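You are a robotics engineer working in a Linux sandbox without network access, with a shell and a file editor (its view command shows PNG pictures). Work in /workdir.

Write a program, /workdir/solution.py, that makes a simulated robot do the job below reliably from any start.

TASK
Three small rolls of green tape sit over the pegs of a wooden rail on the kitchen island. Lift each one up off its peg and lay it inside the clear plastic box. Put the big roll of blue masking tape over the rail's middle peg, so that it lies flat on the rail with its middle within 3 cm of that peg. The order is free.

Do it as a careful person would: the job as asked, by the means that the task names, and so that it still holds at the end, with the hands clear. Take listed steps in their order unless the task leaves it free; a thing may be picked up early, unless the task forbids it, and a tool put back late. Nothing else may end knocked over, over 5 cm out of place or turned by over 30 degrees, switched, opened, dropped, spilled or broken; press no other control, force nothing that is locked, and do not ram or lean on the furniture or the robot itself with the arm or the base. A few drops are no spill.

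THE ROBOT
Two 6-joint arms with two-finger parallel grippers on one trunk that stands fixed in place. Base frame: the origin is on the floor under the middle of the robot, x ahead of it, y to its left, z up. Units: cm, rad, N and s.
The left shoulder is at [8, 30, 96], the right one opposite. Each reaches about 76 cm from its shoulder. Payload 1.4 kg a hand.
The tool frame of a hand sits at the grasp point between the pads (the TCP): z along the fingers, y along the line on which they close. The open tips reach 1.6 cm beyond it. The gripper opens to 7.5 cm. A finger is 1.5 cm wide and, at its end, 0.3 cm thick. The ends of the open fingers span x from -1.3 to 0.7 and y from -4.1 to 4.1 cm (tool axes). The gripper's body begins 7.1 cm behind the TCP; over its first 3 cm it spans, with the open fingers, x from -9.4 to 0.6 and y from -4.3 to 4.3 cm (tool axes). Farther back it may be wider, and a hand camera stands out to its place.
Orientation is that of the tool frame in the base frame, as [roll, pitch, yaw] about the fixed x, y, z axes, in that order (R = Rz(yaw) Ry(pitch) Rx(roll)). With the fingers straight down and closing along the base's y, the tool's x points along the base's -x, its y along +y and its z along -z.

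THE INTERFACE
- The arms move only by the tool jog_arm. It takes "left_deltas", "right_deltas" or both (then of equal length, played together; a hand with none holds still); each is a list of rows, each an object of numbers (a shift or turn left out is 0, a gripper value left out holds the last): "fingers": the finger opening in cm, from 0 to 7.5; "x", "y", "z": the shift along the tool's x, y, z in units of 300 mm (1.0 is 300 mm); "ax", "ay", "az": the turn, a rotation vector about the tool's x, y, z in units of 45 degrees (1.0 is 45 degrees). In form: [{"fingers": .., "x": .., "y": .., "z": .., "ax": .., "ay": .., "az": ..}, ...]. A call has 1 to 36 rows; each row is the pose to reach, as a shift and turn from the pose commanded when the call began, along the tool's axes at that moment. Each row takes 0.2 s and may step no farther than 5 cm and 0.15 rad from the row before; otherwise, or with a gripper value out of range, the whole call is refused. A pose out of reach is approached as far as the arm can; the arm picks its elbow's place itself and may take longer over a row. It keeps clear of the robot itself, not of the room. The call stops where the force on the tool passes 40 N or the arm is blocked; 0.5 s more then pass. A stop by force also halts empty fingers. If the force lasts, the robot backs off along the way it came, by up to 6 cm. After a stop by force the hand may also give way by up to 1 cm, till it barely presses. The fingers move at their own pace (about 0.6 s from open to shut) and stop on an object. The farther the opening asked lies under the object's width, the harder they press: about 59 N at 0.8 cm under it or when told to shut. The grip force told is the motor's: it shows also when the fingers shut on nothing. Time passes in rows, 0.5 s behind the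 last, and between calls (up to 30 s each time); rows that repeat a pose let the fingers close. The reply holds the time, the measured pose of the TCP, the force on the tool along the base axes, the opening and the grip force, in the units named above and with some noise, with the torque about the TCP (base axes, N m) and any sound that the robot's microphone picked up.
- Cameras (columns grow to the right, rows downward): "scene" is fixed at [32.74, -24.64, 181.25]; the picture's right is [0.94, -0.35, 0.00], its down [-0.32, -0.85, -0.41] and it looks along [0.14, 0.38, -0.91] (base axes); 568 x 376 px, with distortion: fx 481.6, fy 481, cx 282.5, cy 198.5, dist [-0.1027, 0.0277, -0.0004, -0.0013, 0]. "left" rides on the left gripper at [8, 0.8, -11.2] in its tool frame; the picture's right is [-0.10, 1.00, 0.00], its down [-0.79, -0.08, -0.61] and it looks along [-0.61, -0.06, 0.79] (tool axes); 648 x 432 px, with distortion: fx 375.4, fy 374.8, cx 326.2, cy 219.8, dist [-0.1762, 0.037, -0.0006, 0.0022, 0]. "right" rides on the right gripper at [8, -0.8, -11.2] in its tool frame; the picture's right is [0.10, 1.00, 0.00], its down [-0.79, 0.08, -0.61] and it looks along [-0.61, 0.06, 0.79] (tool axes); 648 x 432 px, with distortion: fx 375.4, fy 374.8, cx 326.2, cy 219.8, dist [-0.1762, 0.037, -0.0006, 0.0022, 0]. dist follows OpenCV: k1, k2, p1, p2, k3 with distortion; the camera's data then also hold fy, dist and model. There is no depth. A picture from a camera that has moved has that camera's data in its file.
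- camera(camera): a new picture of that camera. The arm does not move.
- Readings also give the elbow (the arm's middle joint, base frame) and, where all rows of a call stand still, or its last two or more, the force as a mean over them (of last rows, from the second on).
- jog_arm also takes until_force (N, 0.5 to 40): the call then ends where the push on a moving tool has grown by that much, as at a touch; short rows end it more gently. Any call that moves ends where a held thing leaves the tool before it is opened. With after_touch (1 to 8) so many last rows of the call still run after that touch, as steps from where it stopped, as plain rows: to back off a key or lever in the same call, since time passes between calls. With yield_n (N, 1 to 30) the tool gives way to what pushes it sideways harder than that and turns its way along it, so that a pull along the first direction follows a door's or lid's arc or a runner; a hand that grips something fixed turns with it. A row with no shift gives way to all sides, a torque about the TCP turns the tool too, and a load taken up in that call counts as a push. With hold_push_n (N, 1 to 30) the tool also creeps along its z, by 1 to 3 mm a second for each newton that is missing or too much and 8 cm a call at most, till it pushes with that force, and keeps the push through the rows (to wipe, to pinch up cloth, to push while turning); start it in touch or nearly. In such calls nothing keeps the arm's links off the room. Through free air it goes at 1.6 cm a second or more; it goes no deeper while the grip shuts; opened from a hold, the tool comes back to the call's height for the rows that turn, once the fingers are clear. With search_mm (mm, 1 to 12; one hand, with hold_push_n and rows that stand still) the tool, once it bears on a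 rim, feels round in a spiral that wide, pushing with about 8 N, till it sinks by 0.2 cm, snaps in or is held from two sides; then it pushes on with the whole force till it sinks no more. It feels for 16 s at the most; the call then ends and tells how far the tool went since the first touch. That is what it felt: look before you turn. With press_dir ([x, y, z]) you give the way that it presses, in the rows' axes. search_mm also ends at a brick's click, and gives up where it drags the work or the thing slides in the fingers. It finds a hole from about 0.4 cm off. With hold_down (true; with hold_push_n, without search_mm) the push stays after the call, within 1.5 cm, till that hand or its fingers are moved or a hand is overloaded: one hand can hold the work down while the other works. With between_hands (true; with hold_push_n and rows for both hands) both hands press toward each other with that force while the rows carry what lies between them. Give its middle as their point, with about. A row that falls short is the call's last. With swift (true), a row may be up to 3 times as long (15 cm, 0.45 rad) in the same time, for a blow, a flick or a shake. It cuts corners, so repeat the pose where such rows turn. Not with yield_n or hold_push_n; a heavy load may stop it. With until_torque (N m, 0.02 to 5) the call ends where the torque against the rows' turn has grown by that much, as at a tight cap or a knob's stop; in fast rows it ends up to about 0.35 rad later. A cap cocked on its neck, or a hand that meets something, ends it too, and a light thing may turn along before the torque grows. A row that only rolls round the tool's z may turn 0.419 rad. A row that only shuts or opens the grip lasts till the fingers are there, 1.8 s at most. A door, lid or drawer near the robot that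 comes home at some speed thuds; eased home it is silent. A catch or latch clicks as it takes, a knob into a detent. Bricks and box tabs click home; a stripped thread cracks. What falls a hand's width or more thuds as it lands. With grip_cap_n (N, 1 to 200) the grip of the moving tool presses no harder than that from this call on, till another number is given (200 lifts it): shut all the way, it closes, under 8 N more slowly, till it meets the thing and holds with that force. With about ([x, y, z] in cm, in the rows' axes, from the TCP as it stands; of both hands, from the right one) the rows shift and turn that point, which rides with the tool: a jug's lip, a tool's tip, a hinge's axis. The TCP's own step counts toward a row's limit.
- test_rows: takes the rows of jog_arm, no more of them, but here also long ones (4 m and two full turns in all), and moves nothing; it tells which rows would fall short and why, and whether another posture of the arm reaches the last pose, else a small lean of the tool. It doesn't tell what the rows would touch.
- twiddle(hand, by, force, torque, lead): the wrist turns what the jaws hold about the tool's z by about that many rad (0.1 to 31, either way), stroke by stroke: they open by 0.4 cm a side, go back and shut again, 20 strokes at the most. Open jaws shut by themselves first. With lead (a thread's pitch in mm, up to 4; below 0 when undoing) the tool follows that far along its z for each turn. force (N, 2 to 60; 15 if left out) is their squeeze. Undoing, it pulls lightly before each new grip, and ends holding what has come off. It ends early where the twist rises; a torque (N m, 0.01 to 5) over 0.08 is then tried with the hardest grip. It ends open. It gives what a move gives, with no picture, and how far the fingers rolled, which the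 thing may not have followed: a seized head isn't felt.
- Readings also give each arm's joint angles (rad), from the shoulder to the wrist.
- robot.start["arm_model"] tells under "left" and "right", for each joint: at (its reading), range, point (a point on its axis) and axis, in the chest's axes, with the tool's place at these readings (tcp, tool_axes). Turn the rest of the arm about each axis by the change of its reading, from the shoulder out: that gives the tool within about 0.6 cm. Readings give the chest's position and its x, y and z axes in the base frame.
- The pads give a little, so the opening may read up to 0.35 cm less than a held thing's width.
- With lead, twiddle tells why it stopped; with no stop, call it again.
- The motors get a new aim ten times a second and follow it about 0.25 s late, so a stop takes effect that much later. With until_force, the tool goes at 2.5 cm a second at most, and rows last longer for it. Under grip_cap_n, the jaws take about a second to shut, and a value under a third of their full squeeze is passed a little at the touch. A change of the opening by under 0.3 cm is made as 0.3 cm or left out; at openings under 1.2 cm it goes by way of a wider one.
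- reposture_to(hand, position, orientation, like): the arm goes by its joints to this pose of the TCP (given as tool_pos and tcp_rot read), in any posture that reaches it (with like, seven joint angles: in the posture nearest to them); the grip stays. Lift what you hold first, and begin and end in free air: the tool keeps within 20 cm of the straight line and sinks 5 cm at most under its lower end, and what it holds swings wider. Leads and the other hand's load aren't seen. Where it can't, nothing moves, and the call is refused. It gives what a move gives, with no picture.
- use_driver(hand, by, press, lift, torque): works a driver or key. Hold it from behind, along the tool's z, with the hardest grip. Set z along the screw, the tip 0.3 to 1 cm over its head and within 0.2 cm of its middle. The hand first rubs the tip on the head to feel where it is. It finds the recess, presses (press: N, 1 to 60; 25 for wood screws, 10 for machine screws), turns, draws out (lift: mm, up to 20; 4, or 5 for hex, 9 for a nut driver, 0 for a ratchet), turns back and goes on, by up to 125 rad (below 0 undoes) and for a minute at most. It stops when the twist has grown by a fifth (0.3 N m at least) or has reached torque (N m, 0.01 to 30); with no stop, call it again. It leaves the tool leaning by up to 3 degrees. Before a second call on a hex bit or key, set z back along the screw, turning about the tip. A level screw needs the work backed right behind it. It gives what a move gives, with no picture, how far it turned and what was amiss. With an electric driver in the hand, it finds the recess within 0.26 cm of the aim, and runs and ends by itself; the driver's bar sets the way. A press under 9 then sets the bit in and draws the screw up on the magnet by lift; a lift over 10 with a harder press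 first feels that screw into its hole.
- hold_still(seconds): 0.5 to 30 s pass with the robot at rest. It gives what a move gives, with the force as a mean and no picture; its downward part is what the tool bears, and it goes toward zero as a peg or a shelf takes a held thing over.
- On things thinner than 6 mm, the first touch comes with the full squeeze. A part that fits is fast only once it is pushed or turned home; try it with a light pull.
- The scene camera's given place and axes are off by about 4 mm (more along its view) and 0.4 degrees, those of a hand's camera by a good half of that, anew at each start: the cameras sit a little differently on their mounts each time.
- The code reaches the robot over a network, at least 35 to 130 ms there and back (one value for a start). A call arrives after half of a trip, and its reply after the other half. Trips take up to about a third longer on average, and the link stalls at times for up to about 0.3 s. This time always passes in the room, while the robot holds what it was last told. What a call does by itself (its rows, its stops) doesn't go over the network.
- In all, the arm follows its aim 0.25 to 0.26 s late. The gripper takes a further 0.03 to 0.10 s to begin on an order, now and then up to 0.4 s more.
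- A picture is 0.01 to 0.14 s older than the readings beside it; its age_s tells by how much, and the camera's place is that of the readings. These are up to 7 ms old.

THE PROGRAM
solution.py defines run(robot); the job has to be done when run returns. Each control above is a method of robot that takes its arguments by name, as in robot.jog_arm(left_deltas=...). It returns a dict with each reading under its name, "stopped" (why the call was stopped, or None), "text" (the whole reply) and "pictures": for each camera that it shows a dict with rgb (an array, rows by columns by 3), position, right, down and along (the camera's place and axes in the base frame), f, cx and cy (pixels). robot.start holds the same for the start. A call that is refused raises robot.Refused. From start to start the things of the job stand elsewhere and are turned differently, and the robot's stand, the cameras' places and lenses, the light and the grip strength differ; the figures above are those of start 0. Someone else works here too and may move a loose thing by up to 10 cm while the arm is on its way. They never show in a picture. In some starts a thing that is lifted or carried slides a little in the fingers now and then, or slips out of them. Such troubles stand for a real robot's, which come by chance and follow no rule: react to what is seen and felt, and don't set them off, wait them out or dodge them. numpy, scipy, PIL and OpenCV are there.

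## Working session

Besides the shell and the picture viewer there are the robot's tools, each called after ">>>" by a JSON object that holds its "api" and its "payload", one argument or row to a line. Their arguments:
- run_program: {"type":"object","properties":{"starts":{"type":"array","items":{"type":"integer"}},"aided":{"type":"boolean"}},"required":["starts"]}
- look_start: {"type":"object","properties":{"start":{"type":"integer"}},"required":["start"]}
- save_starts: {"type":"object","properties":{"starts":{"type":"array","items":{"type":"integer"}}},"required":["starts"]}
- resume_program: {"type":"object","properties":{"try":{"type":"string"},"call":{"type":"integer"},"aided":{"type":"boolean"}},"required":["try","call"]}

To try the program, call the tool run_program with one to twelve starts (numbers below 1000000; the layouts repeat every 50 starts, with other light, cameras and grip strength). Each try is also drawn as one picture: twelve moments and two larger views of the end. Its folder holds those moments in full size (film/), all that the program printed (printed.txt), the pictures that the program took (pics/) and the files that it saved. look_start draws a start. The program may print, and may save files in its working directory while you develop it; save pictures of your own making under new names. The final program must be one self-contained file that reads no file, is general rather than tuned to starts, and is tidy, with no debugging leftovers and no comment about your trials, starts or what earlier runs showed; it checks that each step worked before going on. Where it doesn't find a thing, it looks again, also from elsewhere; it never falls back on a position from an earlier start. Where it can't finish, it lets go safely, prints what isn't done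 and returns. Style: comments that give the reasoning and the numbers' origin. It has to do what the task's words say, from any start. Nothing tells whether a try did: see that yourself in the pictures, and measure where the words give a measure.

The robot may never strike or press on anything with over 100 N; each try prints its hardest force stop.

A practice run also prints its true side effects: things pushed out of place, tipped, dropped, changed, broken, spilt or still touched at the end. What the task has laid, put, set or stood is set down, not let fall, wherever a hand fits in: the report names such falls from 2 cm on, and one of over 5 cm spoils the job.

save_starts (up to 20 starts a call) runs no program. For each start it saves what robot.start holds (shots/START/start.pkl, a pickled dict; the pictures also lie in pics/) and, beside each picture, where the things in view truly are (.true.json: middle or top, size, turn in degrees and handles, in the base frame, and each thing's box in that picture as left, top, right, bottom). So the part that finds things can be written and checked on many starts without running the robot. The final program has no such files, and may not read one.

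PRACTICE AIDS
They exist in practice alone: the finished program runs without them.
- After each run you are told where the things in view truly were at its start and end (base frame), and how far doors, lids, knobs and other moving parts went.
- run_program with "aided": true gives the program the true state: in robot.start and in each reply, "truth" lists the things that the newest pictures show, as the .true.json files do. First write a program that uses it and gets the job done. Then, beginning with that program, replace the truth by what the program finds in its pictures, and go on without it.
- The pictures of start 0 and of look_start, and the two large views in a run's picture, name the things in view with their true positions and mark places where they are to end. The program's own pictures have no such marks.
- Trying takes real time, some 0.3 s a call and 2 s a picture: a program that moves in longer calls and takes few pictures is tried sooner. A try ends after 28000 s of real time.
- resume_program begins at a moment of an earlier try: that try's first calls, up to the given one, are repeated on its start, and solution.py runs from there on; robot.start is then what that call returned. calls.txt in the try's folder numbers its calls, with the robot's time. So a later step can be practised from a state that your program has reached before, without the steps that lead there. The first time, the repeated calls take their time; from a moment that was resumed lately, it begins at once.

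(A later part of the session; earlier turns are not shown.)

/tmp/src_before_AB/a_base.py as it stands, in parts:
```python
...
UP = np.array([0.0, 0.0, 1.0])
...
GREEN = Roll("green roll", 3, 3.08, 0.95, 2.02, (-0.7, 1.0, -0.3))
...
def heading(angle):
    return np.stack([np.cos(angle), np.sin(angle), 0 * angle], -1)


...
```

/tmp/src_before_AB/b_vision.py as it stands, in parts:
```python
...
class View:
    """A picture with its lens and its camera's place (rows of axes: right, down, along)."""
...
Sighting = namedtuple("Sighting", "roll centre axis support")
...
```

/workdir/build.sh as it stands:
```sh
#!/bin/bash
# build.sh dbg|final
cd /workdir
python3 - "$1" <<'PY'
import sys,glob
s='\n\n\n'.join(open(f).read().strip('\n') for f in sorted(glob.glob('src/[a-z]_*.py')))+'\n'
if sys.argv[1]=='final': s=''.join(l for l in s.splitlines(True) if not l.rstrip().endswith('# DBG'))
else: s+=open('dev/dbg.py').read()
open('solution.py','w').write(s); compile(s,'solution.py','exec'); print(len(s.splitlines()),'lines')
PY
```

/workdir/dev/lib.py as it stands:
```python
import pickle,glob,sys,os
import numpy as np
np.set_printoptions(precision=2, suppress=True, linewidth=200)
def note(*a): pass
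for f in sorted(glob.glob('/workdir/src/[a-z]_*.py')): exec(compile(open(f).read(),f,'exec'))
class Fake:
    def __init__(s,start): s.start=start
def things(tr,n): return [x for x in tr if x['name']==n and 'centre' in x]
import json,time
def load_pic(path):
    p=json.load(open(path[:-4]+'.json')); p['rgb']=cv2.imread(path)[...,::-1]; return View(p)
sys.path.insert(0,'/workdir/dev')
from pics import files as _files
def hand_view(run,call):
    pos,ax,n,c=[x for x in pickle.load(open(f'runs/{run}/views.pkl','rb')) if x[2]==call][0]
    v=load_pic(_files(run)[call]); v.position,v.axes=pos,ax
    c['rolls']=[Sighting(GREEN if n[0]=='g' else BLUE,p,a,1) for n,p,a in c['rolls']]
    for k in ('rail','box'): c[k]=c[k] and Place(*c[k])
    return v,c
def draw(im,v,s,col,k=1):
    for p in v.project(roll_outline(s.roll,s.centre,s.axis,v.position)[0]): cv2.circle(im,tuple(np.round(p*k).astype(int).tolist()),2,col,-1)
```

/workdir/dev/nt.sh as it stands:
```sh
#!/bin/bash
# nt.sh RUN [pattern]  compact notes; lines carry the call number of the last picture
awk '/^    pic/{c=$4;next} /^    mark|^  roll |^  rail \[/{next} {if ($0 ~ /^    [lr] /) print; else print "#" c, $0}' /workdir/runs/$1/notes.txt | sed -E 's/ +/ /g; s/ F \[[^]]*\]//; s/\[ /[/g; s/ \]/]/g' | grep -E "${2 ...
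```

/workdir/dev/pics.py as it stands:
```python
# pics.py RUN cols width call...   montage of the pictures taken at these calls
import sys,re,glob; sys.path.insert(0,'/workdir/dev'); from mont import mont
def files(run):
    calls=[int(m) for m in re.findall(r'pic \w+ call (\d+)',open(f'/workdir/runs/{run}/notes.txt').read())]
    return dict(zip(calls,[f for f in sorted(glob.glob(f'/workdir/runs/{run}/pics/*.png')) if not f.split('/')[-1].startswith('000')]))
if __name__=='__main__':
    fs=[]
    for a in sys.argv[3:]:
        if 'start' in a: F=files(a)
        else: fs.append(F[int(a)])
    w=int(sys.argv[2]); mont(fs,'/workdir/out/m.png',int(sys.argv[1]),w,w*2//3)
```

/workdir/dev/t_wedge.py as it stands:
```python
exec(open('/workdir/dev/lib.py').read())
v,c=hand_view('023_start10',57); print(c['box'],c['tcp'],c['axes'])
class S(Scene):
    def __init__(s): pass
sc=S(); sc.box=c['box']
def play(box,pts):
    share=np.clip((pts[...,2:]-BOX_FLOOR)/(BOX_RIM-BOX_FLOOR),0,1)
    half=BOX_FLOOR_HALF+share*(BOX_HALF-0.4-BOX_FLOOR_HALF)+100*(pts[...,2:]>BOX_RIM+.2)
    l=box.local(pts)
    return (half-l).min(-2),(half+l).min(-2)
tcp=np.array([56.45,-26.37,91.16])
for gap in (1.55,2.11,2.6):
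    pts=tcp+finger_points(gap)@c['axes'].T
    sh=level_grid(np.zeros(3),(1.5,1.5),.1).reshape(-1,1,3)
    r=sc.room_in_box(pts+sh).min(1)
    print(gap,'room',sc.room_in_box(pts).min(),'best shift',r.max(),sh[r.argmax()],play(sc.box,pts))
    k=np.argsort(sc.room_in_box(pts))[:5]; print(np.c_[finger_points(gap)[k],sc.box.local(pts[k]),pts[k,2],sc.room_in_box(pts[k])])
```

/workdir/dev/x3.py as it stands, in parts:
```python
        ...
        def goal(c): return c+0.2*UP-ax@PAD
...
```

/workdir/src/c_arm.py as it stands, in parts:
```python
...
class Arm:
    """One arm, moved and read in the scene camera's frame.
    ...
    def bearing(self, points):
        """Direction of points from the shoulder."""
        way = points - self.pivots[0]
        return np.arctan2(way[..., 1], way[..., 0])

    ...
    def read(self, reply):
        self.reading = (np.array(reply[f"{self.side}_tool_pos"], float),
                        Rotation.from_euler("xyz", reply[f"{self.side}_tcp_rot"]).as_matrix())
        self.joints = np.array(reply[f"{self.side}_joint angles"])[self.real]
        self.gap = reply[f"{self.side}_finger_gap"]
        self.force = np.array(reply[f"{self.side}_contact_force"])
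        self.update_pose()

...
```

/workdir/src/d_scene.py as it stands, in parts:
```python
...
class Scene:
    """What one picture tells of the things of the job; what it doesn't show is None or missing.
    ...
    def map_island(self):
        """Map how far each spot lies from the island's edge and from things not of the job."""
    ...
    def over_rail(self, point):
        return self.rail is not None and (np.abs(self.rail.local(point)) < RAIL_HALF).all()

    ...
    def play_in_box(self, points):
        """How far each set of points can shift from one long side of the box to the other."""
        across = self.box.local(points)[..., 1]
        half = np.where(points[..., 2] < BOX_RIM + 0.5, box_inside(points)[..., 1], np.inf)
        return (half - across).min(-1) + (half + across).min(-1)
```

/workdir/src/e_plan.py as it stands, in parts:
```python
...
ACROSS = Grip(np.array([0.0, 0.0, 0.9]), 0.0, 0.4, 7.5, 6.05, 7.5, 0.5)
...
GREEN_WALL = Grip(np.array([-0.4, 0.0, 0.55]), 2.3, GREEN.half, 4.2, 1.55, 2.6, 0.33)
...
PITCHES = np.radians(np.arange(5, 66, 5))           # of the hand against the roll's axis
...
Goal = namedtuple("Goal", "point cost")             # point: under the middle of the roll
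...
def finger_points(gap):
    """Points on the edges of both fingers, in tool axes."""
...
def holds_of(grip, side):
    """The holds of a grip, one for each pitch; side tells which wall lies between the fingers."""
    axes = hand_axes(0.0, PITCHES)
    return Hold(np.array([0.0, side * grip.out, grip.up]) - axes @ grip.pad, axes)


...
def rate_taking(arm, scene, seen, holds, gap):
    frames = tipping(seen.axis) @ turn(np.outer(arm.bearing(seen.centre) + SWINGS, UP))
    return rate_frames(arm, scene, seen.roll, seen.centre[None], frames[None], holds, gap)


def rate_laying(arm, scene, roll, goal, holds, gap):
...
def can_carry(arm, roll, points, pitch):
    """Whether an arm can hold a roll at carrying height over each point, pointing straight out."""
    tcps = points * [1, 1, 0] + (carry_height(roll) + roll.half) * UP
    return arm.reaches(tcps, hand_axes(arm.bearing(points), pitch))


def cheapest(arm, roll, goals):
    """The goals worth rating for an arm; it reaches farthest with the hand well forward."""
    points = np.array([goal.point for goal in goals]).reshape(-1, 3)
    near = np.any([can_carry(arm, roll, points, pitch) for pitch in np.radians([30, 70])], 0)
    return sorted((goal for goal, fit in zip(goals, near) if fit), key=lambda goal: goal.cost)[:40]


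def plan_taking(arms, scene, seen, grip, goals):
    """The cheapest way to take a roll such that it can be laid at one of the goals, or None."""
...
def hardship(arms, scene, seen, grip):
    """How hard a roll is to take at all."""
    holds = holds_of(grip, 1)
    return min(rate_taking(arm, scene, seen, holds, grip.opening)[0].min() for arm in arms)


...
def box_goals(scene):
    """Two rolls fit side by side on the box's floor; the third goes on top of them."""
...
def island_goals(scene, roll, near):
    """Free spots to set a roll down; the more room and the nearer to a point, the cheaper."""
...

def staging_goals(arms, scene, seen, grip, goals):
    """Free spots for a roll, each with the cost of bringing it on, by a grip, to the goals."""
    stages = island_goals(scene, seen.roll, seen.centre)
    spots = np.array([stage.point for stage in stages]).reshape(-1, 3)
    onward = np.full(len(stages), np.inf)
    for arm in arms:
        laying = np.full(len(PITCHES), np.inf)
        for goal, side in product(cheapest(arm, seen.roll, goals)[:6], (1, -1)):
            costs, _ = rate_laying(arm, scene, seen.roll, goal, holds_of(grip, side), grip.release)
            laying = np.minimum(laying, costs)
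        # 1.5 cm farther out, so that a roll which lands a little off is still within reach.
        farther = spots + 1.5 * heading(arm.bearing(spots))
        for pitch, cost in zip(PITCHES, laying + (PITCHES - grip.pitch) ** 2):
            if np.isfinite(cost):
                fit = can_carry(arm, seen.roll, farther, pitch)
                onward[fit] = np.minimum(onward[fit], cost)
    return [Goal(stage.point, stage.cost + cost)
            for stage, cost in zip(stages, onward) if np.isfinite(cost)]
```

```bash
cd /workdir && cat >> dev/t_wedge.py <<'EOF'
for gap in (1.55,2.11,2.6): print('play',gap,sc.play_in_box(tcp+finger_points(gap)@c['axes'].T))
EOF
python3 dev/t_wedge.py | grep '^play'; for r in 018_start26 018_start18 017_start18 023_start47 019_start47; do [ -d runs/$r ] && { echo $r; dev/nt.sh $r 'TAKE|LAY|lay miss' | cut -c1-170; dev/nt.sh $r TRUTH | sed -n '1p;$p'; }; done; ls runs | tr '\n' ' '
```

```text
play 1.55 0.638771398003736
play 2.11 0.26639003902491254
play 2.6 -0.05944365008156316
018_start26
#7 TAKE left green roll [60.94 3.74 93.55] cost 1.34 hold [-0.69 0. 0.98] pitch 50.00 az -45.56 goal [48. 12. 88.85]
#16 LAY [48. 12. 88.85] cost 1.14 tilt 0.00 az -23.22
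#18 lay miss [0.15 0.03 -0.32] lag [-0.08 0. 0.29]
#33 TAKE right green roll [48.05 11.7 89.8] cost 0.73 hold [-0.67 2.3 1.06] pitch 45.00 az 44.77 goal [49.78 -24.22 89.2]
#49 LAY [49.78 -24.22 89.2] cost 0.59 tilt 10.00 az 17.67
#51 LAY [49.84 -24.44 89.2] cost 0.58 tilt 10.00 az 17.37
#53 lay miss [0.38 -0.12 -0.09] lag [0.17 -0.06 1.11]
#71 TAKE left green roll [60.94 -4.2 93.55] cost 2.50 hold [-0.78 0. 0.85] pitch 60.00 az -51.92 goal [50. 12. 88.85]
#83 LAY [50. 12. 88.85] cost 2.12 tilt 10.00 az -22.27
#85 lay miss [0.71 0.09 -0.03] lag [0.38 -0.24 1.34]
#105 TAKE right green roll [50.77 11.65 89.8] cost 1.69 hold [-0.67 -2.3 1.06] pitch 45.00 az 22.94 goal [47.54 -17.62 89.2]
#114 TAKE right green roll [45.88 16.23 89.8] cost 1.22 hold [-0.67 -2.3 1.06] pitch 45.00 az 39.22 goal [47.52 -17.62 89.2]
#130 LAY [47.52 -17.62 89.2] cost 0.79 tilt 10.00 az 26.75
#132 LAY [47.69 -17.66 89.2] cost 0.69 tilt 10.00 az 26.64
#134 lay miss [0.26 -0.02 -0.13] lag [0.14 0.05 0.87]
#149 TAKE right green roll [60.96 -12.14 93.55] cost 1.10 hold [-0.58 0. 1.09] pitch 40.00 az 18.00 goal [58. -48. 88.85]
#157 LAY [58. -48. 88.85] cost 0.98 tilt 0.00 az 0.89
#159 lay miss [0.09 -0.07 -0.18] lag [0.05 0.04 0.85]
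#176 TAKE right green roll [58.37 -47.07 89.8] cost 0.12 hold [-0.64 2.3 1.17] pitch 35.00 az -8.07 goal [48.9 -20.99 91.1]
#186 LAY [48.9 -20.99 91.1] cost 0.00 tilt 0.00 az 11.85
#188 LAY [49.05 -21. 91.14] cost 0.00 tilt 0.00 az 11.80
#190 lay miss [0.24 0.11 -0.06] lag [0.09 0.15 1.61]
#207 TAKE right blue roll [45.47 0.17 90.65] cost 0.30 hold [-0.11 4.15 1.04] pitch 50.00 az 37.40 goal [60.6 -4.2 92.6]
#217 LAY [60.6 -4.2 92.6] cost 0.01 tilt 0.00 az 35.29
#219 lay miss [0.26 -0. -0.2] lag [-0.29 -0.03 -0.13]
#5 TRUTH insu [62.0, 3.5, 93.5] y-90 t0 | insu [62.0, -12.5, 93.5] y-90 t0 | insu [62.0, -4.5, 93.5] y-90 t0 | mask [46.4, -0.1, 90.6] y80 t0 | dowe [62.0, -4.5, 90.7] y-90 t0 | food [49.6, -21.3, 91.8] y109 t0 |
#230 TRUTH insu [51.0, -24.9, 90.1] y-103 t0 | insu [50.2, -21.3, 92.0] y-86 t0 | insu [48.8, -17.9, 90.1] y-75 t0 | mask [61.6, -3.7, 94.4] y81 t0 | dowe [62.0, -4.5, 90.7] y-90 t0 | food [49.8, -21.3, 91.8] y110 t0 |
023_start47
#8 TAKE left green roll [62.2 4.97 93.55] cost 2.04 hold [-0.69 0. 0.98] pitch 50.00 az -44.02 goal [48. 12. 88.85]
#19 LAY [48. 12. 88.85] cost 1.94 tilt 0.00 az -53.21
#22 lay miss [0.47 0.12 -0.12] lag [0.36 -0.27 1.67]
#42 TAKE right green roll [48.4 11.91 89.8] cost 1.05 hold [-0.66 2.3 1.11] pitch 40.00 az 44.66 goal [46.04 -17.51 89.2]
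#56 LAY [46.04 -17.51 89.2] cost 0.65 tilt 10.00 az -43.07
#59 LAY [46.04 -17.64 89.2] cost 0.61 tilt 10.00 az -43.24
#62 lay miss [0.33 0.26 0.05] lag [-0.2 0.05 1.72]
#80 TAKE right green roll [62.07 -11.06 93.55] cost 0.87 hold [-0.64 0. 1.04] pitch 45.00 az 48.66 goal [54. -28. 88.85]
#91 LAY [54. -28. 88.85] cost 0.66 tilt 0.00 az 22.37
#94 lay miss [0.75 -0.17 -0.09] lag [0.53 0.07 1.64]
#113 TAKE right green roll [54.2 -27.49 89.8] cost 0.28 hold [-0.56 -2.3 1.33] pitch 20.00 az -7.04 goal [49.88 -11.65 89.2]
#132 LAY [49.88 -11.65 89.2] cost 0.26 tilt 0.00 az -27.32
#135 LAY [49.89 -11.66 89.2] cost 0.29 tilt 0.00 az -27.33
#138 lay miss [0.23 0.27 -0.14] lag [-0.15 0.06 1.51]
#160 TAKE right green roll [62.13 -3.05 93.55] cost 1.01 hold [-0.69 0. 0.98] pitch 50.00 az -4.36 goal [60. -24. 88.85]
#174 LAY [60. -24. 88.85] cost 0.64 tilt 0.00 az 16.33
#177 lay miss [0.27 -0.07 -0.21] lag [-0.09 0.1 0.54]
#191 TAKE right green roll [59.96 -23.8 89.8] cost 0.13 hold [-0.64 -2.3 1.17] pitch 35.00 az 6.55 goal [48.12 -14.81 91.1]
#206 LAY [48.12 -14.81 91.1] cost 0.05 tilt 0.00 az -10.18
#209 LAY [48.15 -14.47 91.53] cost 0.05 tilt 0.00 az -9.79
#212 lay miss [0.4 0.22 -0.15] lag [-0.12 -0.05 1.35]
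#230 TAKE right blue roll [44.77 2.6 90.65] cost 0.39 hold [-0.11 4.15 1.04] pitch 50.00 az 40.05 goal [61.8 -3. 92.6]
#247 LAY [61.8 -3. 92.6] cost 0.10 tilt 0.00 az 15.81
#250 lay miss [0.75 0.29 1.11] lag [0.81 0.52 3.82]
#5 TRUTH insu [62.0, 4.9, 93.5] y-90 t0 | insu [62.0, -11.1, 93.5] y-90 t0 | insu [62.0, -3.1, 93.5] y-90 t0 | mask [44.6, 2.4, 90.6] y87 t0 | dowe [62.0, -3.1, 90.7] y-90 t0 | food [47.9, -14.7, 91.8] y57 t0 |
#261 TRUTH insu [46.3, -18.0, 90.1] y174 t0 | insu [50.2, -11.9, 90.1] y-140 t0 | insu [48.4, -14.9, 92.0] y-91 t0 | mask [62.8, -2.2, 94.4] y78 t0 | dowe [62.0, -3.1, 90.7] y-90 t0 | food [48.1, -14.7, 91.8] y58 t0 |
019_start47
#7 TAKE left green roll [62.2 4.97 93.55] cost 2.03 hold [-0.69 0. 0.98] pitch 50.00 az -44.02 goal [48. 12. 88.85]
#18 LAY [54. 0. 88.85] cost 2.08 tilt 10.00 az -42.17
#23 TAKE right green roll [52. -0.7 89.8] cost 3.44 hold [-0.66 -2.3 1.11] pitch 40.00 az -17.51 goal [49.87 -11.64 89.2]
#32 TAKE left green roll [62.13 -3.05 93.55] cost 2.53 hold [-0.74 0. 0.92] pitch 55.00 az -50.50 goal [52. 12. 88.85]
#41 LAY [52. 12. 88.85] cost 2.14 tilt 10.00 az -21.38
#43 lay miss [0.12 0.02 -0.17] lag [-0.13 -0.01 0.51]
#59 TAKE left green roll [52.43 12.18 89.8] cost 2.66 hold [-0.59 -2.3 1.28] pitch 25.00 az -31.01 goal [49.86 -11.66 89.2]
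#71 LAY [49.86 -11.66 89.2] cost 2.76 tilt 20.00 az -32.91
#73 LAY [50.23 -11.6 89.2] cost 2.75 tilt 20.00 az -32.63
#75 lay miss [0.51 -0.12 0.45] lag [0.56 -0.77 3.05]
#91 TAKE right green roll [62.06 -11.07 93.55] cost 1.00 hold [-0.58 0. 1.09] pitch 40.00 az 18.65 goal [56. -28. 88.85]
#101 LAY [56. -28. 88.85] cost 0.89 tilt 0.00 az 2.28
#103 lay miss [0.69 -0.03 -0.16] lag [0.3 0.18 1.38]
#122 TAKE right green roll [56.3 -27.46 89.8] cost 0.52 hold [-0.59 2.3 1.28] pitch 25.00 az 2.88 goal [46.07 -17.42 89.2]
#131 LAY [46.07 -17.42 89.2] cost 0.39 tilt 0.00 az -32.58
#133 LAY [46.02 -17.32 89.2] cost 0.38 tilt 0.00 az -32.43
#135 lay miss [0.15 0.28 -0.08] lag [-0.3 0.21 1.75]
#155 TAKE left green roll [52. -0.69 89.8] cost 1.35 hold [-0.64 2.3 1.17] pitch 35.00 az -13.72 goal [48.13 -14.56 91.1]
#164 TAKE left green roll [52.01 -0.69 89.8] cost 1.36 hold [-0.64 2.3 1.17] pitch 35.00 az -13.71 goal [48.13 -14.56 91.1]
#173 TAKE left green roll [51.99 -0.69 89.8] cost 1.08 hold [-0.52 0. 1.14] pitch 35.00 az -23.72 goal [52. 12. 88.85]
#183 LAY [52. 12. 88.85] cost 0.80 tilt 0.00 az -21.38
#185 lay miss [0.43 -0.02 -0.16] lag [0.21 -0.21 1.57]
#205 TAKE left green roll [52.01 11.98 89.8] cost 0.54 hold [-0.67 2.3 1.06] pitch 45.00 az -21.40 goal [48.14 -14.56 91.1]
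#220 TAKE left green roll [53.14 12.49 89.8] cost 0.54 hold [-0.67 2.3 1.06] pitch 45.00 az -20.39 goal [48.13 -14.56 91.1]
#231 LAY [46. 16. 88.85] cost 0.26 tilt 0.00 az -19.30
#233 lay miss [0.31 0.08 -0.1] lag [0.17 -0.08 1.77]
#252 TAKE left green roll [46.12 16.06 89.8] cost 0.74 hold [-0.45 0. 1.18] pitch 30.00 az -19.17 goal [54. 22. 88.85]
#262 LAY [54. 22. 88.85] cost 0.74 tilt 0.00 az -9.47
#264 lay miss [0.36 -0.07 -0.05] lag [0.09 -0.1 1.62]
#283 TAKE left green roll [54.26 21.8 89.8] cost 0.54 hold [-0.67 2.3 1.06] pitch 45.00 az -9.66 goal [48.13 -14.56 91.1]
#293 LAY [48.13 -14.56 91.1] cost 0.42 tilt 0.00 az -46.61
#295 LAY [48.13 -14.56 91.1] cost 0.69 tilt 10.00 az -36.46
#297 lay miss [0.39 -0.23 -0.06] lag [0.05 -0.12 1.91]
#314 TAKE right blue roll [44.74 2.63 90.65] cost 0.39 hold [-0.11 4.15 1.04] pitch 50.00 az 40.10 goal [62.1 -3. 92.6]
#324 LAY [62.1 -3. 92.6] cost 0.78 tilt 10.00 az 5.41
#326 lay miss [0.22 0.08 -0.24] lag [-0.2 0.05 -2.06]
#5 TRUTH insu [62.0, 4.9, 93.5] y-90 t0 | insu [62.0, -11.1, 93.5] y-90 t0 | insu [62.0, -3.1, 93.5] y-90 t0 | mask [44.6, 2.4, 90.6] y87 t0 | dowe [62.0, -3.1, 90.7] y-90 t0 | food [47.9, -14.7, 91.8] y57 t0 |
#337 TRUTH insu [48.4, -15.1, 92.0] y-22 t0 | insu [46.4, -17.9, 90.1] y-141 t0 | insu [50.2, -11.9, 90.1] y-72 t0 | mask [62.5, -2.4, 94.4] y57 t0 | dowe [62.0, -3.1, 90.7] y-90 t0 | food [48.2, -14.8, 91.8] y59 t0 |
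002_start1 005_start0 006_start0 007_start0 007_start20 008_start13 009_start18 010_start10 010_start11 010_start18 010_start2 010_start4 010_start5 010_start6 010_start8 011_start21 012_start0 012_start21 013_start0 013_start18 013_start2 013_start29 013_start46 013_start6 014_start18 015_start18 016_start1 016_start12 016_start18 016_start19 016_start3 016_start39 016_start7 016_start9 017_start14 017_start15 017_start16 017_start17 017_start19 017_start22 017_start39 017_start7 018_start23 018_start24 018_start25 018_start26 018_start27 018_start28 018_start30 018_start31 018_start32 018_start33 018_start34 018_start35 019_start24 019_start36 019_start37 019_start38 019_start40 019_start41 019_start42 019_start43 019_start44 019_start45 019_start47 019_start49 020_start40 021_start40 022_start40 023_start10 023_start24 023_start40 023_start47 023_start48 023_start49 024_start40 025_start40 026_start40 027_start39 027_start40 027_start47 028_start39 028_start40 028_start47 
```

```bash
cd /workdir && cat > dev/t_p3.py <<'EOF'
exec(open('/workdir/dev/lib.py').read())
i=int(sys.argv[1])
st=pickle.load(open(f'shots/{i}/start.pkl','rb')); v=View(st['pictures']['scene']); sc=Scene(v); sc.map_island(); A=[Arm(Fake(st),h) for h in('left','right')]
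bg=box_goals(sc)
print(sc.box)
s=sorted([s for s in sc.rolls if s.roll is GREEN and sc.over_rail(s.centre)],key=lambda s:hardship(A,sc,s,ACROSS))[0]
G=staging_goals(A,sc,s,GREEN_WALL,bg)
p=plan_taking(A,sc,s,ACROSS,G); print(s.centre,p.arm.side,p.cost,p.goal)
print(np.degrees(PITCHES))
for arm in A:
    for g in cheapest(arm,GREEN,bg)[:4]:
        for side in (1,-1):
            print(arm.side,g.point,side,rate_laying(arm,sc,GREEN,g,holds_of(GREEN_WALL,side),2.6)[0])
sc.rolls=[x for x in sc.rolls if x is not s]; t=Sighting(GREEN,p.goal.point+.95*UP,UP,1); sc.rolls.append(t)
for arm in A:
    for side in (1,-1): print('take',arm.side,side,rate_taking(arm,sc,t,holds_of(GREEN_WALL,side),4.2)[0])
EOF
python3 dev/t_p3.py 26; python3 dev/t_p3.py 47
```

```text
Place(centre=array([ 48.61, -20.9 ,  94.7 ]), yaw=np.float64(1.9089332587379868))
[60.94  3.74 93.55] left 1.4090964689070797 Goal(point=array([48.  , 12.  , 88.85]), cost=np.float64(1.1434392892097451))
[ 5. 10. 15. 20. 25. 30. 35. 40. 45. 50. 55. 60. 65.]
left [ 47.45 -17.6   89.2 ] 1 [inf inf inf inf inf inf inf inf inf inf inf inf inf]
left [ 47.45 -17.6   89.2 ] -1 [inf inf inf inf inf inf inf inf inf inf inf inf inf]
left [ 49.77 -24.21  89.2 ] 1 [inf inf inf inf inf inf inf inf inf inf inf inf inf]
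left [ 49.77 -24.21  89.2 ] -1 [inf inf inf inf inf inf inf inf inf inf inf inf inf]
left [ 47.45 -17.6   90.2 ] 1 [inf inf inf inf inf inf inf inf inf inf inf inf inf]
left [ 47.45 -17.6   90.2 ] -1 [inf inf inf inf inf inf inf inf inf inf inf inf inf]
left [ 49.77 -24.21  90.2 ] 1 [inf inf inf inf inf inf inf inf inf inf inf inf inf]
left [ 49.77 -24.21  90.2 ] -1 [inf inf inf inf inf inf inf inf inf inf inf inf inf]
right [ 47.45 -17.6   89.2 ] 1 [2.25 2.38 2.33 2.66 2.17 2.   2.09 2.01 2.05 2.21 2.54 4.04  inf]
right [ 47.45 -17.6   89.2 ] -1 [0.33 0.14 0.   0.   0.05 0.26 0.33 0.4  0.66 1.19 1.27 2.38 9.3 ]
right [ 49.77 -24.21  89.2 ] 1 [0.33 0.32 0.01 0.01 0.05 0.26 0.32 0.38 0.61 1.19 1.29 2.39 9.05]
right [ 49.77 -24.21  89.2 ] -1 [1.83 2.41 2.36 3.07 2.64 2.31 2.87 2.06 2.36 2.54  inf  inf  inf]
right [ 47.45 -17.6   90.2 ] 1 [3.17 3.02 3.14 3.56 3.12 3.09 3.4  3.52 3.55 3.83 3.86 4.25 6.32]
right [ 47.45 -17.6   90.2 ] -1 [2.33 2.03 2.   2.   2.   2.03 2.2  2.32 2.35 2.54 3.19 3.21 5.01]
right [ 49.77 -24.21  90.2 ] 1 [2.33 2.32 2.   2.   2.   2.02 2.16 2.32 2.35 2.54 3.19 3.19 4.97]
right [ 49.77 -24.21  90.2 ] -1 [3.19 3.15 3.26 3.31 3.13 3.32 3.32 3.59 3.82 3.97 4.13 4.3  6.2 ]
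take left 1 [ inf  inf 0.04 0.   0.   0.   0.01 0.01 0.01 0.09  inf  inf  inf]
take left -1 [ inf  inf 0.04 0.   0.   0.   0.05 0.05 0.05 0.13  inf  inf  inf]
take right 1 [ inf  inf  inf  inf  inf  inf  inf 7.11 6.76 3.24  inf  inf  inf]
take right -1 [ inf  inf  inf  inf  inf  inf  inf 6.94 6.32 5.22  inf  inf  inf]
Place(centre=array([ 47.94, -14.59,  94.7 ]), yaw=np.float64(0.9925144250002721))
[62.2   4.97 93.55] left 2.4342758021105295 Goal(point=array([46.  , 14.  , 88.85]), cost=np.float64(2.1208075624633866))
[ 5. 10. 15. 20. 25. 30. 35. 40. 45. 50. 55. 60. 65.]
left [ 49.85 -11.66  89.2 ] 1 [inf inf inf inf inf inf inf inf inf inf inf inf inf]
left [ 49.85 -11.66  89.2 ] -1 [ inf  inf  inf  inf 9.56  inf  inf  inf  inf  inf  inf  inf  inf]
left [ 46.03 -17.52  89.2 ] 1 [inf inf inf inf inf inf inf inf inf inf inf inf inf]
left [ 46.03 -17.52  89.2 ] -1 [inf inf inf inf inf inf inf inf inf inf inf inf inf]
left [ 49.85 -11.66  90.2 ] 1 [inf inf inf inf inf inf inf inf inf inf inf inf inf]
left [ 49.85 -11.66  90.2 ] -1 [  inf   inf   inf   inf  4.89  9.01  6.69 10.46  9.76   inf  7.98 10.48  5.47]
left [ 46.03 -17.52  90.2 ] 1 [  inf   inf   inf   inf   inf 11.   12.14 10.85   inf   inf   inf 10.32   inf]
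left [ 46.03 -17.52  90.2 ] -1 [inf inf inf inf inf inf inf inf inf inf inf inf inf]
right [ 49.85 -11.66  89.2 ] 1 [1.94 1.99 1.88 1.86 2.05 3.02 3.26  inf 3.33 3.29 3.75  inf  inf]
right [ 49.85 -11.66  89.2 ] -1 [0.57 0.48 0.48 0.18 0.19 0.41 0.54 0.85 1.31 1.77 3.2   inf  inf]
right [ 46.03 -17.52  89.2 ] 1 [0.42 0.44 0.14 0.15 0.19 0.41 0.7  1.16 3.08 3.05 3.28 9.26  inf]
right [ 46.03 -17.52  89.2 ] -1 [ 2.21  1.54  1.57  1.8   1.84  1.94  2.02  2.09  2.62  2.71  4.14 11.24   inf]
right [ 49.85 -11.66  90.2 ] 1 [ 3.72  3.37  3.25  3.47  3.56  3.52  3.87  3.92  4.    4.5   4.62  4.87 11.83]
right [ 49.85 -11.66  90.2 ] -1 [2.51 2.46 2.42 2.12 2.1  2.13 2.33 2.38 2.58 3.25 3.29 3.76 6.86]
right [ 46.03 -17.52  90.2 ] 1 [ 2.41  2.42  2.1   2.14  2.15  2.17  2.32  2.66  3.04  3.97  4.64  4.87 11.44]
right [ 46.03 -17.52  90.2 ] -1 [ 3.    2.95  3.01  3.42  3.61  3.68  3.71  3.77  3.83  4.28  4.34  4.89 11.61]
take left 1 [ inf 0.03 0.   0.   0.   0.   0.   0.   0.   0.09  inf  inf  inf]
take left -1 [ inf 0.04 0.01 0.   0.   0.   0.   0.   0.01 0.12  inf  inf  inf]
take right 1 [ inf  inf  inf  inf  inf  inf  inf  inf 0.88 0.9   inf  inf  inf]
take right -1 [ inf  inf  inf  inf  inf  inf  inf  inf 7.91 4.01  inf  inf  inf]
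```

```bash
cd /workdir && cat >> dev/t_p3.py <<'EOF'
t0=time.time()
for arm in A:
    for side in (1,-1):
        t0=time.time(); rate_taking(arm,sc,t,holds_of(GREEN_WALL,side),4.2); print(time.time()-t0)
t0=time.time(); G=staging_goals(A,sc,s,GREEN_WALL,bg); print('staging',time.time()-t0,len(G))
t0=time.time(); p=plan_taking(A,sc,s,ACROSS,G); print('taking',time.time()-t0)
for arm in A: print([(g.point[:2].astype(int).tolist(),round(g.cost,2)) for g in cheapest(arm,GREEN,G)])
EOF
OMP_NUM_THREADS=1 python3 dev/t_p3.py 26 | tail -8
```

```text
0.051666259765625
0.035672664642333984
0.041539669036865234
0.02925848960876465
staging 4.242952823638916 238
taking 1.2543988227844238
[([52, -8], np.float64(1.05)), ([46, 20], np.float64(2.8)), ([44, 20], np.float64(3.21)), ([46, 22], np.float64(3.74)), ([48, 20], np.float64(3.88)), ([42, 18], np.float64(4.26)), ([42, 20], np.float64(4.27)), ([44, 22], np.float64(4.66)), ([42, 22], np.float64(5.08)), ([56, 16], np.float64(6.0)), ([50, 22], np.float64(6.05)), ([52, 20], np.float64(6.1)), ([48, 22], np.float64(6.1)), ([54, 18], np.float64(6.22)), ([58, 14], np.float64(6.23)), ([56, 14], np.float64(6.26)), ([50, 20], np.float64(6.42)), ([46, 24], np.float64(6.77)), ([56, 18], np.float64(10.89)), ([56, 20], np.float64(10.93)), ([54, 20], np.float64(10.94)), ([56, 22], np.float64(10.96)), ([54, 22], np.float64(10.98)), ([52, 22], np.float64(10.99)), ([56, 24], np.float64(11.0)), ([54, 24], np.float64(11.01)), ([52, 24], np.float64(11.03)), ([50, 24], np.float64(11.04)), ([58, 26], np.float64(11.09)), ([56, 26], np.float64(11.1)), ([54, 26], np.float64(11.11)), ([52, 26], np.float64(11.12)), ([50, 26], np.float64(11.15)), ([48, 24], np.float64(11.21)), ([60, 16], np.float64(11.32)), ([58, 16], np.float64(11.32)), ([60, 18], np.float64(11.36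)), ([58, 18], np.float64(11.36)), ([60, 20], np.float64(11.39)), ([62, 20], np.float64(11.39))]
[([52, -8], np.float64(1.05)), ([62, -24], np.float64(1.08)), ([62, -26], np.float64(1.12)), ([62, -28], np.float64(1.16)), ([60, -30], np.float64(1.21)), ([58, -32], np.float64(1.21)), ([56, -34], np.float64(1.3)), ([60, -24], np.float64(1.32)), ([60, -28], np.float64(1.32)), ([64, -24], np.float64(1.39)), ([64, -26], np.float64(1.43)), ([60, -26], np.float64(1.47)), ([64, -28], np.float64(1.47)), ([60, -22], np.float64(1.56)), ([62, -30], np.float64(1.58)), ([56, -48], np.float64(1.58)), ([56, -32], np.float64(1.6)), ([58, -48], np.float64(1.62)), ([58, -50], np.float64(1.63)), ([62, -22], np.float64(1.67)), ([54, -48], np.float64(1.7)), ([58, -30], np.float64(1.78)), ([58, -52], np.float64(1.8)), ([56, -50], np.float64(1.8)), ([52, -48], np.float64(1.81)), ([60, -50], np.float64(1.91)), ([64, -22], np.float64(1.98)), ([64, -30], np.float64(2.01)), ([60, -52], np.float64(2.02)), ([66, -24], np.float64(2.06)), ([50, -48], np.float64(2.07)), ([66, -26], np.float64(2.1)), ([60, -48], np.float64(2.12)), ([60, -54], np.float64(2.12)), ([66, -28], np.float64(2.13)), ([62, -50], np.float64(2.14)), ([48, -48], np.float64(2.14)), ([46, -48], np.float64(2.15)), ([44, -48], np.float64(2.16)), ([54, -50], np.float64(2.18))]
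```

```bash
cd /workdir && python3 - <<'EOF'
s=open('src/e_plan.py').read()
i=s.index('def staging_goals')
s=s[:i]+'''def staging_goals(arms, scene, seen, grip, goals):
    """Free spots for a roll, each with the cost of bringing it on, by a grip, to the goals."""
    roll = seen.roll
    stages = island_goals(scene, roll, seen.centre)
    spots = np.array([stage.point for stage in stages]).reshape(-1, 3)
    own_cost = np.array([stage.cost for stage in stages])
    reached, ways = [], []                  # a way: arm, holds, and the costs by spot and pitch
    for arm in arms:
        # 1.5 cm farther out, so that a roll which lands a little off is still within reach.
        farther = spots + 1.5 * heading(arm.bearing(spots))
        near = np.column_stack([can_carry(arm, roll, farther, pitch) for pitch in PITCHES])
        reached.append(near.any(1))
        for holds in (holds_of(grip, 1), holds_of(grip, -1)):
            laying = np.full(len(PITCHES), np.inf)
            for goal in cheapest(arm, roll, goals)[:6]:
                costs, _ = rate_laying(arm, scene, roll, goal, holds, grip.release)
                laying = np.minimum(laying, costs)
            ways.append((arm, holds, np.where(near, laying + (PITCHES - grip.pitch) ** 2, np.inf)))
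    # The room for taking the roll again is rated at each arm's likeliest spots only. The others
    # count as crowded, which costs as much as one more move.
    onward = np.min([costs for _, _, costs in ways], (0, 2)) + 4.0
    order = np.argsort(own_cost + onward)
    for i in {i for near in reached for i in order[near[order]][:20]}:
        lying = Sighting(roll, spots[i] + roll.half * UP, UP, 1.0)
        for arm, holds, costs in ways:
            if costs[i].min() < onward[i]:
                taking, _ = rate_taking(arm, scene, lying, holds, grip.opening)
                onward[i] = min(onward[i], (taking + costs[i]).min())
    return [Goal(spot, cost) for spot, cost in zip(spots, own_cost + onward) if np.isfinite(cost)]
'''
open('src/e_plan.py','w').write(s)
EOF
awk 'length>100 && !/# DBG$/' src/*.py
export OMP_NUM_THREADS=1; (timeout 575 python3 dev/t_plan.py 0 2 > /tmp/p0.txt 2>&1 & timeout 575 python3 dev/t_plan.py 1 2 > /tmp/p1.txt 2>&1; wait); cat /tmp/p0.txt /tmp/p1.txt
```

```text
2 l2.9>l20/20,1.7 l4.9>l25/20,3.2 r2.7>r30/0,0.0 | 1.1 26s
6 l3.2>l25/20,2.6 l4.0>l35/10,3.3!2 l3.2>l40/0,0.4 | 0.4 23s
10 l2.2>r20/10,0.7 r2.9>r15/10,0.7 r0.8>r30/0,0.2 | 0.3 19s
18 l3.9>l25/20,2.9 r4.0>r40/10,1.2 l2.3>l35/10,0.7 | 1.1 27s
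20 l1.4>l20/10,0.8 l3.2>l25/10,1.9 r1.2>r35/0,0.1 | 0.2 29s
26 l1.5>r45/10,0.9 l2.6>r45/10,1.5 r1.2>r30/0,0.1 | 0.4 28s
36 l1.1>l20/10,0.7 l2.0>l25/10,1.3 r0.4>r30/0,0.1 | 0.2 30s
1 l1.6>r25/10,0.9 l2.3>r30/10,1.6 r1.0>r35/0,0.2 | 0.3 28s
9 l2.7>r35/10,1.3 l4.3>r35/20,2.5 r1.6>r35/0,0.4 | 1.1 25s
11 l2.2>l30/10,1.7 r2.5>r25/0,1.1 l1.3>l40/0,0.3 | 0.7 25s
29 l2.5>l25/20,2.0 r2.5>r40/10,0.8 r1.3>r40/0,0.2 | 0.3 27s
31 l1.8>l20/10,0.7 l2.2>l25/10,1.3 l0.7>l30/0,0.2 | 0.3 23s
43 l2.1>l35/0,0.9 l2.6>l35/0,1.3 l1.0>l35/0,0.1 | 0.3 24s
```

```bash
cd /workdir && ./build.sh dbg
```

```text
1788 lines
```

>>> {"api": "run_program", "payload": {
  "starts": [40,10,47,39,18,2],
  "aided": true
}}

```text
start 40: the program ran to its end; ended at 620 s after 270 calls; force stops 0; side effects: none; picture: runs/029_start40/film.png
truly, at the start (base frame, cm): insulating tape middle [62.0, 17.7, 93.5], turned -90.0 degrees; food box top [43.1, -9.6, 89.2], turned 106.0 degrees; insulating tape middle [62.0, 1.7, 93.5], turned -90.0 degrees; insulating tape middle [62.0, 9.7, 93.5], turned -90.0 degrees; masking tape roll middle [51.0, 20.2, 90.6], turned -105.0 degrees; dowelled rail middle [62.0, 9.7, 90.7], turned -90.0 degrees; food box middle [43.1, -9.6, 91.8], turned 106.0 degrees; soft-face mallet middle [50.5, -26.8, 90.6], turned 0.0 degrees; dowel 1 middle [62.0, 17.7, 93.8], slid to 0.0 (shut -0.1, open 1.5); dowel 2 middle [62.0, 9.7, 93.8], slid to 0.0 (shut -0.1, open 1.5); dowel 3 middle [62.0, 1.7, 93.8], slid to 0.0 (shut -0.1, open 1.5)
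truly, at the end (base frame, cm): insulating tape middle [45.2, -12.5, 90.1], turned -87.0 degrees; food box top [43.9, -9.4, 89.2], turned 108.0 degrees; insulating tape middle [43.0, -5.7, 90.1], turned -93.0 degrees; insulating tape middle [44.3, -9.2, 92.0], turned -80.0 degrees; masking tape roll middle [62.2, 9.3, 94.4], turned -124.0 degrees; dowelled rail middle [62.0, 9.7, 90.7], turned -90.0 degrees; soft-face mallet middle [50.5, -26.8, 90.6], turned 0.0 degrees; food box middle [43.9, -9.4, 91.8], turned 108.0 degrees
truly, parts that move: dowel 1 slides from -1 (shut) to 15 (open) mm: 0 at the start, 0 to 0 on the way, 0 at the end; dowel 2 slides from -1 (shut) to 15 (open) mm: 0 at the start, 0 to 0 on the way, 0 at the end; dowel 3 slides from -1 (shut) to 15 (open) mm: 0 at the start, 0 to 0 on the way, 0 at the end
Done.

start 10: the program ran to its end; ended at 604 s after 268 calls; force stops 0; side effects: none; picture: runs/029_start10/film.png
truly, at the start (base frame, cm): insulating tape middle [62.0, 2.2, 93.5], turned -90.0 degrees; food box top [54.2, -26.7, 89.2], turned 174.0 degrees; insulating tape middle [62.0, -13.8, 93.5], turned -90.0 degrees; insulating tape middle [62.0, -5.8, 93.5], turned -90.0 degrees; masking tape roll middle [49.7, -4.5, 90.6], turned 99.0 degrees; dowelled rail middle [62.0, -5.8, 90.7], turned -90.0 degrees; food box middle [54.2, -26.7, 91.8], turned 174.0 degrees; soft-face mallet middle [50.5, -42.3, 90.6], turned 0.0 degrees
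truly, at the end (base frame, cm): insulating tape middle [57.9, -26.9, 90.1], turned -19.0 degrees; food box top [54.2, -26.7, 89.2], turned 174.0 degrees; insulating tape middle [54.4, -26.3, 92.0], turned -52.0 degrees; insulating tape middle [50.6, -26.1, 90.1], turned -64.0 degrees; masking tape roll middle [61.4, -5.5, 94.4], turned 93.0 degrees; dowelled rail middle [62.0, -5.8, 90.7], turned -90.0 degrees; food box middle [54.2, -26.7, 91.8], turned 174.0 degrees; soft-face mallet middle [50.5, -42.3, 90.6], turned 0.0 degrees
truly, parts that move: dowel 1 slides from -1 (shut) to 15 (open) mm: 0 at the start, 0 to 0 on the way, 0 at the end; dowel 2 slides from -1 (shut) to 15 (open) mm: 0 at the start, 0 to 0 on the way, 0 at the end; dowel 3 slides from -1 (shut) to 15 (open) mm: 0 at the start, 0 to 0 on the way, 0 at the end
Done.

start 47: the program ran to its end; ended at 729 s after 300 calls; force stops 0; side effects: none; picture: runs/029_start47/film.png
truly, at the start (base frame, cm): insulating tape middle [62.0, 4.9, 93.5], turned -90.0 degrees; food box top [47.9, -14.7, 89.2], turned 57.0 degrees; insulating tape middle [62.0, -11.1, 93.5], turned -90.0 degrees; insulating tape middle [62.0, -3.1, 93.5], turned -90.0 degrees; masking tape roll middle [44.6, 2.4, 90.6], turned 87.0 degrees; dowelled rail middle [62.0, -3.1, 90.7], turned -90.0 degrees; food box middle [47.9, -14.7, 91.8], turned 57.0 degrees; soft-face mallet middle [50.5, -39.6, 90.6], turned 0.0 degrees; dowel 3 middle [62.0, -11.1, 93.8], slid to 0.0 (shut -0.1, open 1.5); dowel 1 middle [62.0, 4.9, 93.8], slid to 0.0 (shut -0.1, open 1.5); dowel 2 middle [62.0, -3.1, 93.8], slid to 0.0 (shut -0.1, open 1.5)
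truly, at the end (base frame, cm): insulating tape middle [50.0, -11.8, 90.1], turned -82.0 degrees; food box top [47.9, -14.6, 89.2], turned 58.0 degrees; insulating tape middle [48.3, -14.8, 92.0], turned -106.0 degrees; insulating tape middle [46.2, -17.7, 90.1], turned 166.0 degrees; masking tape roll middle [62.3, -2.5, 94.4], turned 68.0 degrees; dowelled rail middle [62.0, -3.1, 90.7], turned -90.0 degrees; soft-face mallet middle [50.5, -39.6, 90.6], turned 0.0 degrees; food box middle [47.9, -14.6, 91.8], turned 58.0 degrees
truly, parts that move: dowel 3 slides from -1 (shut) to 15 (open) mm: 0 at the start, 0 to 0 on the way, 0 at the end; dowel 1 slides from -1 (shut) to 15 (open) mm: 0 at the start, 0 to 0 on the way, 0 at the end; dowel 2 slides from -1 (shut) to 15 (open) mm: 0 at the start, 0 to 0 on the way, 0 at the end
Looking again: the roll has slipped out of the fingers.
Looking again: the green roll isn't where it was expected.
Done.

start 39: the program ran to its end; ended at 685 s after 280 calls; force stops 0; side effects: none; picture: runs/029_start39/film.png
truly, at the start (base frame, cm): insulating tape middle [62.0, 9.9, 93.5], turned -90.0 degrees; food box top [47.7, -18.0, 89.2], turned 145.0 degrees; insulating tape middle [62.0, -6.1, 93.5], turned -90.0 degrees; insulating tape middle [62.0, 1.9, 93.5], turned -90.0 degrees; masking tape roll middle [45.8, 1.5, 90.6], turned -137.0 degrees; dowelled rail middle [62.0, 1.9, 90.7], turned -90.0 degrees; food box middle [47.7, -18.0, 91.8], turned 145.0 degrees; soft-face mallet middle [50.5, -34.6, 90.6], turned 0.0 degrees; dowel 3 middle [62.0, -6.1, 93.8], slid to 0.0 (shut -0.1, open 1.5); dowel 1 middle [62.0, 9.9, 93.8], slid to 0.0 (shut -0.1, open 1.5); dowel 2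 middle [62.0, 1.9, 93.8], slid to 0.0 (shut -0.1, open 1.5)
truly, at the end (base frame, cm): insulating tape middle [50.7, -20.2, 90.1], turned -54.0 degrees; food box top [47.5, -18.1, 89.2], turned 144.0 degrees; insulating tape middle [44.5, -16.0, 90.1], turned -10.0 degrees; insulating tape middle [47.7, -18.3, 92.0], turned -124.0 degrees; masking tape roll middle [61.6, 2.2, 94.4], turned -151.0 degrees; dowelled rail middle [62.0, 1.9, 90.7], turned -90.0 degrees; food box middle [47.5, -18.1, 91.8], turned 144.0 degrees; soft-face mallet middle [50.5, -34.6, 90.6], turned 0.0 degrees
truly, parts that move: dowel 3 slides from -1 (shut) to 15 (open) mm: 0 at the start, 0 to 0 on the way, 0 at the end; dowel 1 slides from -1 (shut) to 15 (open) mm: 0 at the start, 0 to 0 on the way, 0 at the end; dowel 2 slides from -1 (shut) to 15 (open) mm: 0 at the start, 0 to 0 on the way, 0 at the end
Looking again: the roll has slipped out of the fingers.
Done.

start 18: the program ran to its end; ended at 620 s after 278 calls; force stops 0; side effects: none; picture: runs/029_start18/film.png
truly, at the start (base frame, cm): insulating tape middle [62.0, 9.5, 93.5], turned -90.0 degrees; food box top [48.3, -10.7, 89.2], turned -86.0 degrees; insulating tape middle [62.0, -6.5, 93.5], turned -90.0 degrees; insulating tape middle [62.0, 1.5, 93.5], turned -90.0 degrees; masking tape roll middle [45.4, 10.1, 90.6], turned -115.0 degrees; dowelled rail middle [62.0, 1.5, 90.7], turned -90.0 degrees; food box middle [48.3, -10.7, 91.8], turned -86.0 degrees; soft-face mallet middle [50.5, -35.0, 90.6], turned 0.0 degrees; dowel 3 middle [62.0, -6.5, 93.8], slid to 0.0 (shut -0.1, open 1.5); dowel 1 middle [62.0, 9.5, 93.8], slid to 0.0 (shut -0.1, open 1.5); dowel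 2 middle [62.0, 1.5, 93.8], slid to 0.0 (shut -0.1, open 1.5)
truly, at the end (base frame, cm): insulating tape middle [48.3, -7.0, 90.1], turned -48.0 degrees; food box top [48.3, -10.7, 89.2], turned -86.0 degrees; insulating tape middle [48.5, -10.5, 92.0], turned -148.0 degrees; insulating tape middle [48.7, -14.1, 90.1], turned -101.0 degrees; masking tape roll middle [62.4, 1.1, 94.4], turned -128.0 degrees; dowelled rail middle [62.0, 1.5, 90.7], turned -90.0 degrees; soft-face mallet middle [50.5, -35.0, 90.6], turned 0.0 degrees; food box middle [48.3, -10.7, 91.8], turned -86.0 degrees
truly, parts that move: dowel 3 slides from -1 (shut) to 15 (open) mm: 0 at the start, 0 to 0 on the way, 0 at the end; dowel 1 slides from -1 (shut) to 15 (open) mm: 0 at the start, 0 to 0 on the way, 0 at the end; dowel 2 slides from -1 (shut) to 15 (open) mm: 0 at the start, 0 to 0 on the way, 0 at the end
Done.

start 2: the program ran to its end; ended at 759 s after 293 calls; force stops 0; side effects: none; picture: runs/029_start2/film.png
truly, at the start (base frame, cm): insulating tape middle [67.0, 13.7, 93.5], turned -90.0 degrees; food box top [50.3, -5.4, 89.2], turned -62.0 degrees; insulating tape middle [67.0, -2.3, 93.5], turned -90.0 degrees; insulating tape middle [67.0, 5.7, 93.5], turned -90.0 degrees; masking tape roll middle [54.6, 14.6, 90.6], turned -174.0 degrees; dowelled rail middle [67.0, 5.7, 90.7], turned -90.0 degrees; food box middle [50.3, -5.4, 91.8], turned -62.0 degrees; soft-face mallet middle [55.5, -30.8, 90.6], turned 0.0 degrees; dowel 1 middle [67.0, 13.7, 93.8], slid to 0.0 (shut -0.1, open 1.5); dowel 2 middle [67.0, 5.7, 93.8], slid to 0.0 (shut -0.1, open 1.5)
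truly, at the end (base frame, cm): insulating tape middle [48.9, -2.4, 90.1], turned -20.0 degrees; food box top [50.4, -5.4, 89.2], turned -62.0 degrees; insulating tape middle [50.8, -5.5, 92.0], turned -62.0 degrees; insulating tape middle [52.3, -8.4, 90.1], turned -102.0 degrees; masking tape roll middle [66.5, 5.4, 94.4], turned 168.0 degrees; dowelled rail middle [67.0, 5.7, 90.7], turned -90.0 degrees
truly, parts that move: dowel 1 slides from -1 (shut) to 15 (open) mm: 0 at the start, 0 to 0 on the way, 0 at the end; dowel 2 slides from -1 (shut) to 15 (open) mm: 0 at the start, 0 to 0 on the way, 0 at the end; dowel 3 slides from -1 (shut) to 15 (open) mm: 0 at the start, 0 to 0 on the way, 0 at the end
Looking again: the green roll is out of this hand's reach.
Looking again: the green roll isn't where it was expected.
Done.
```

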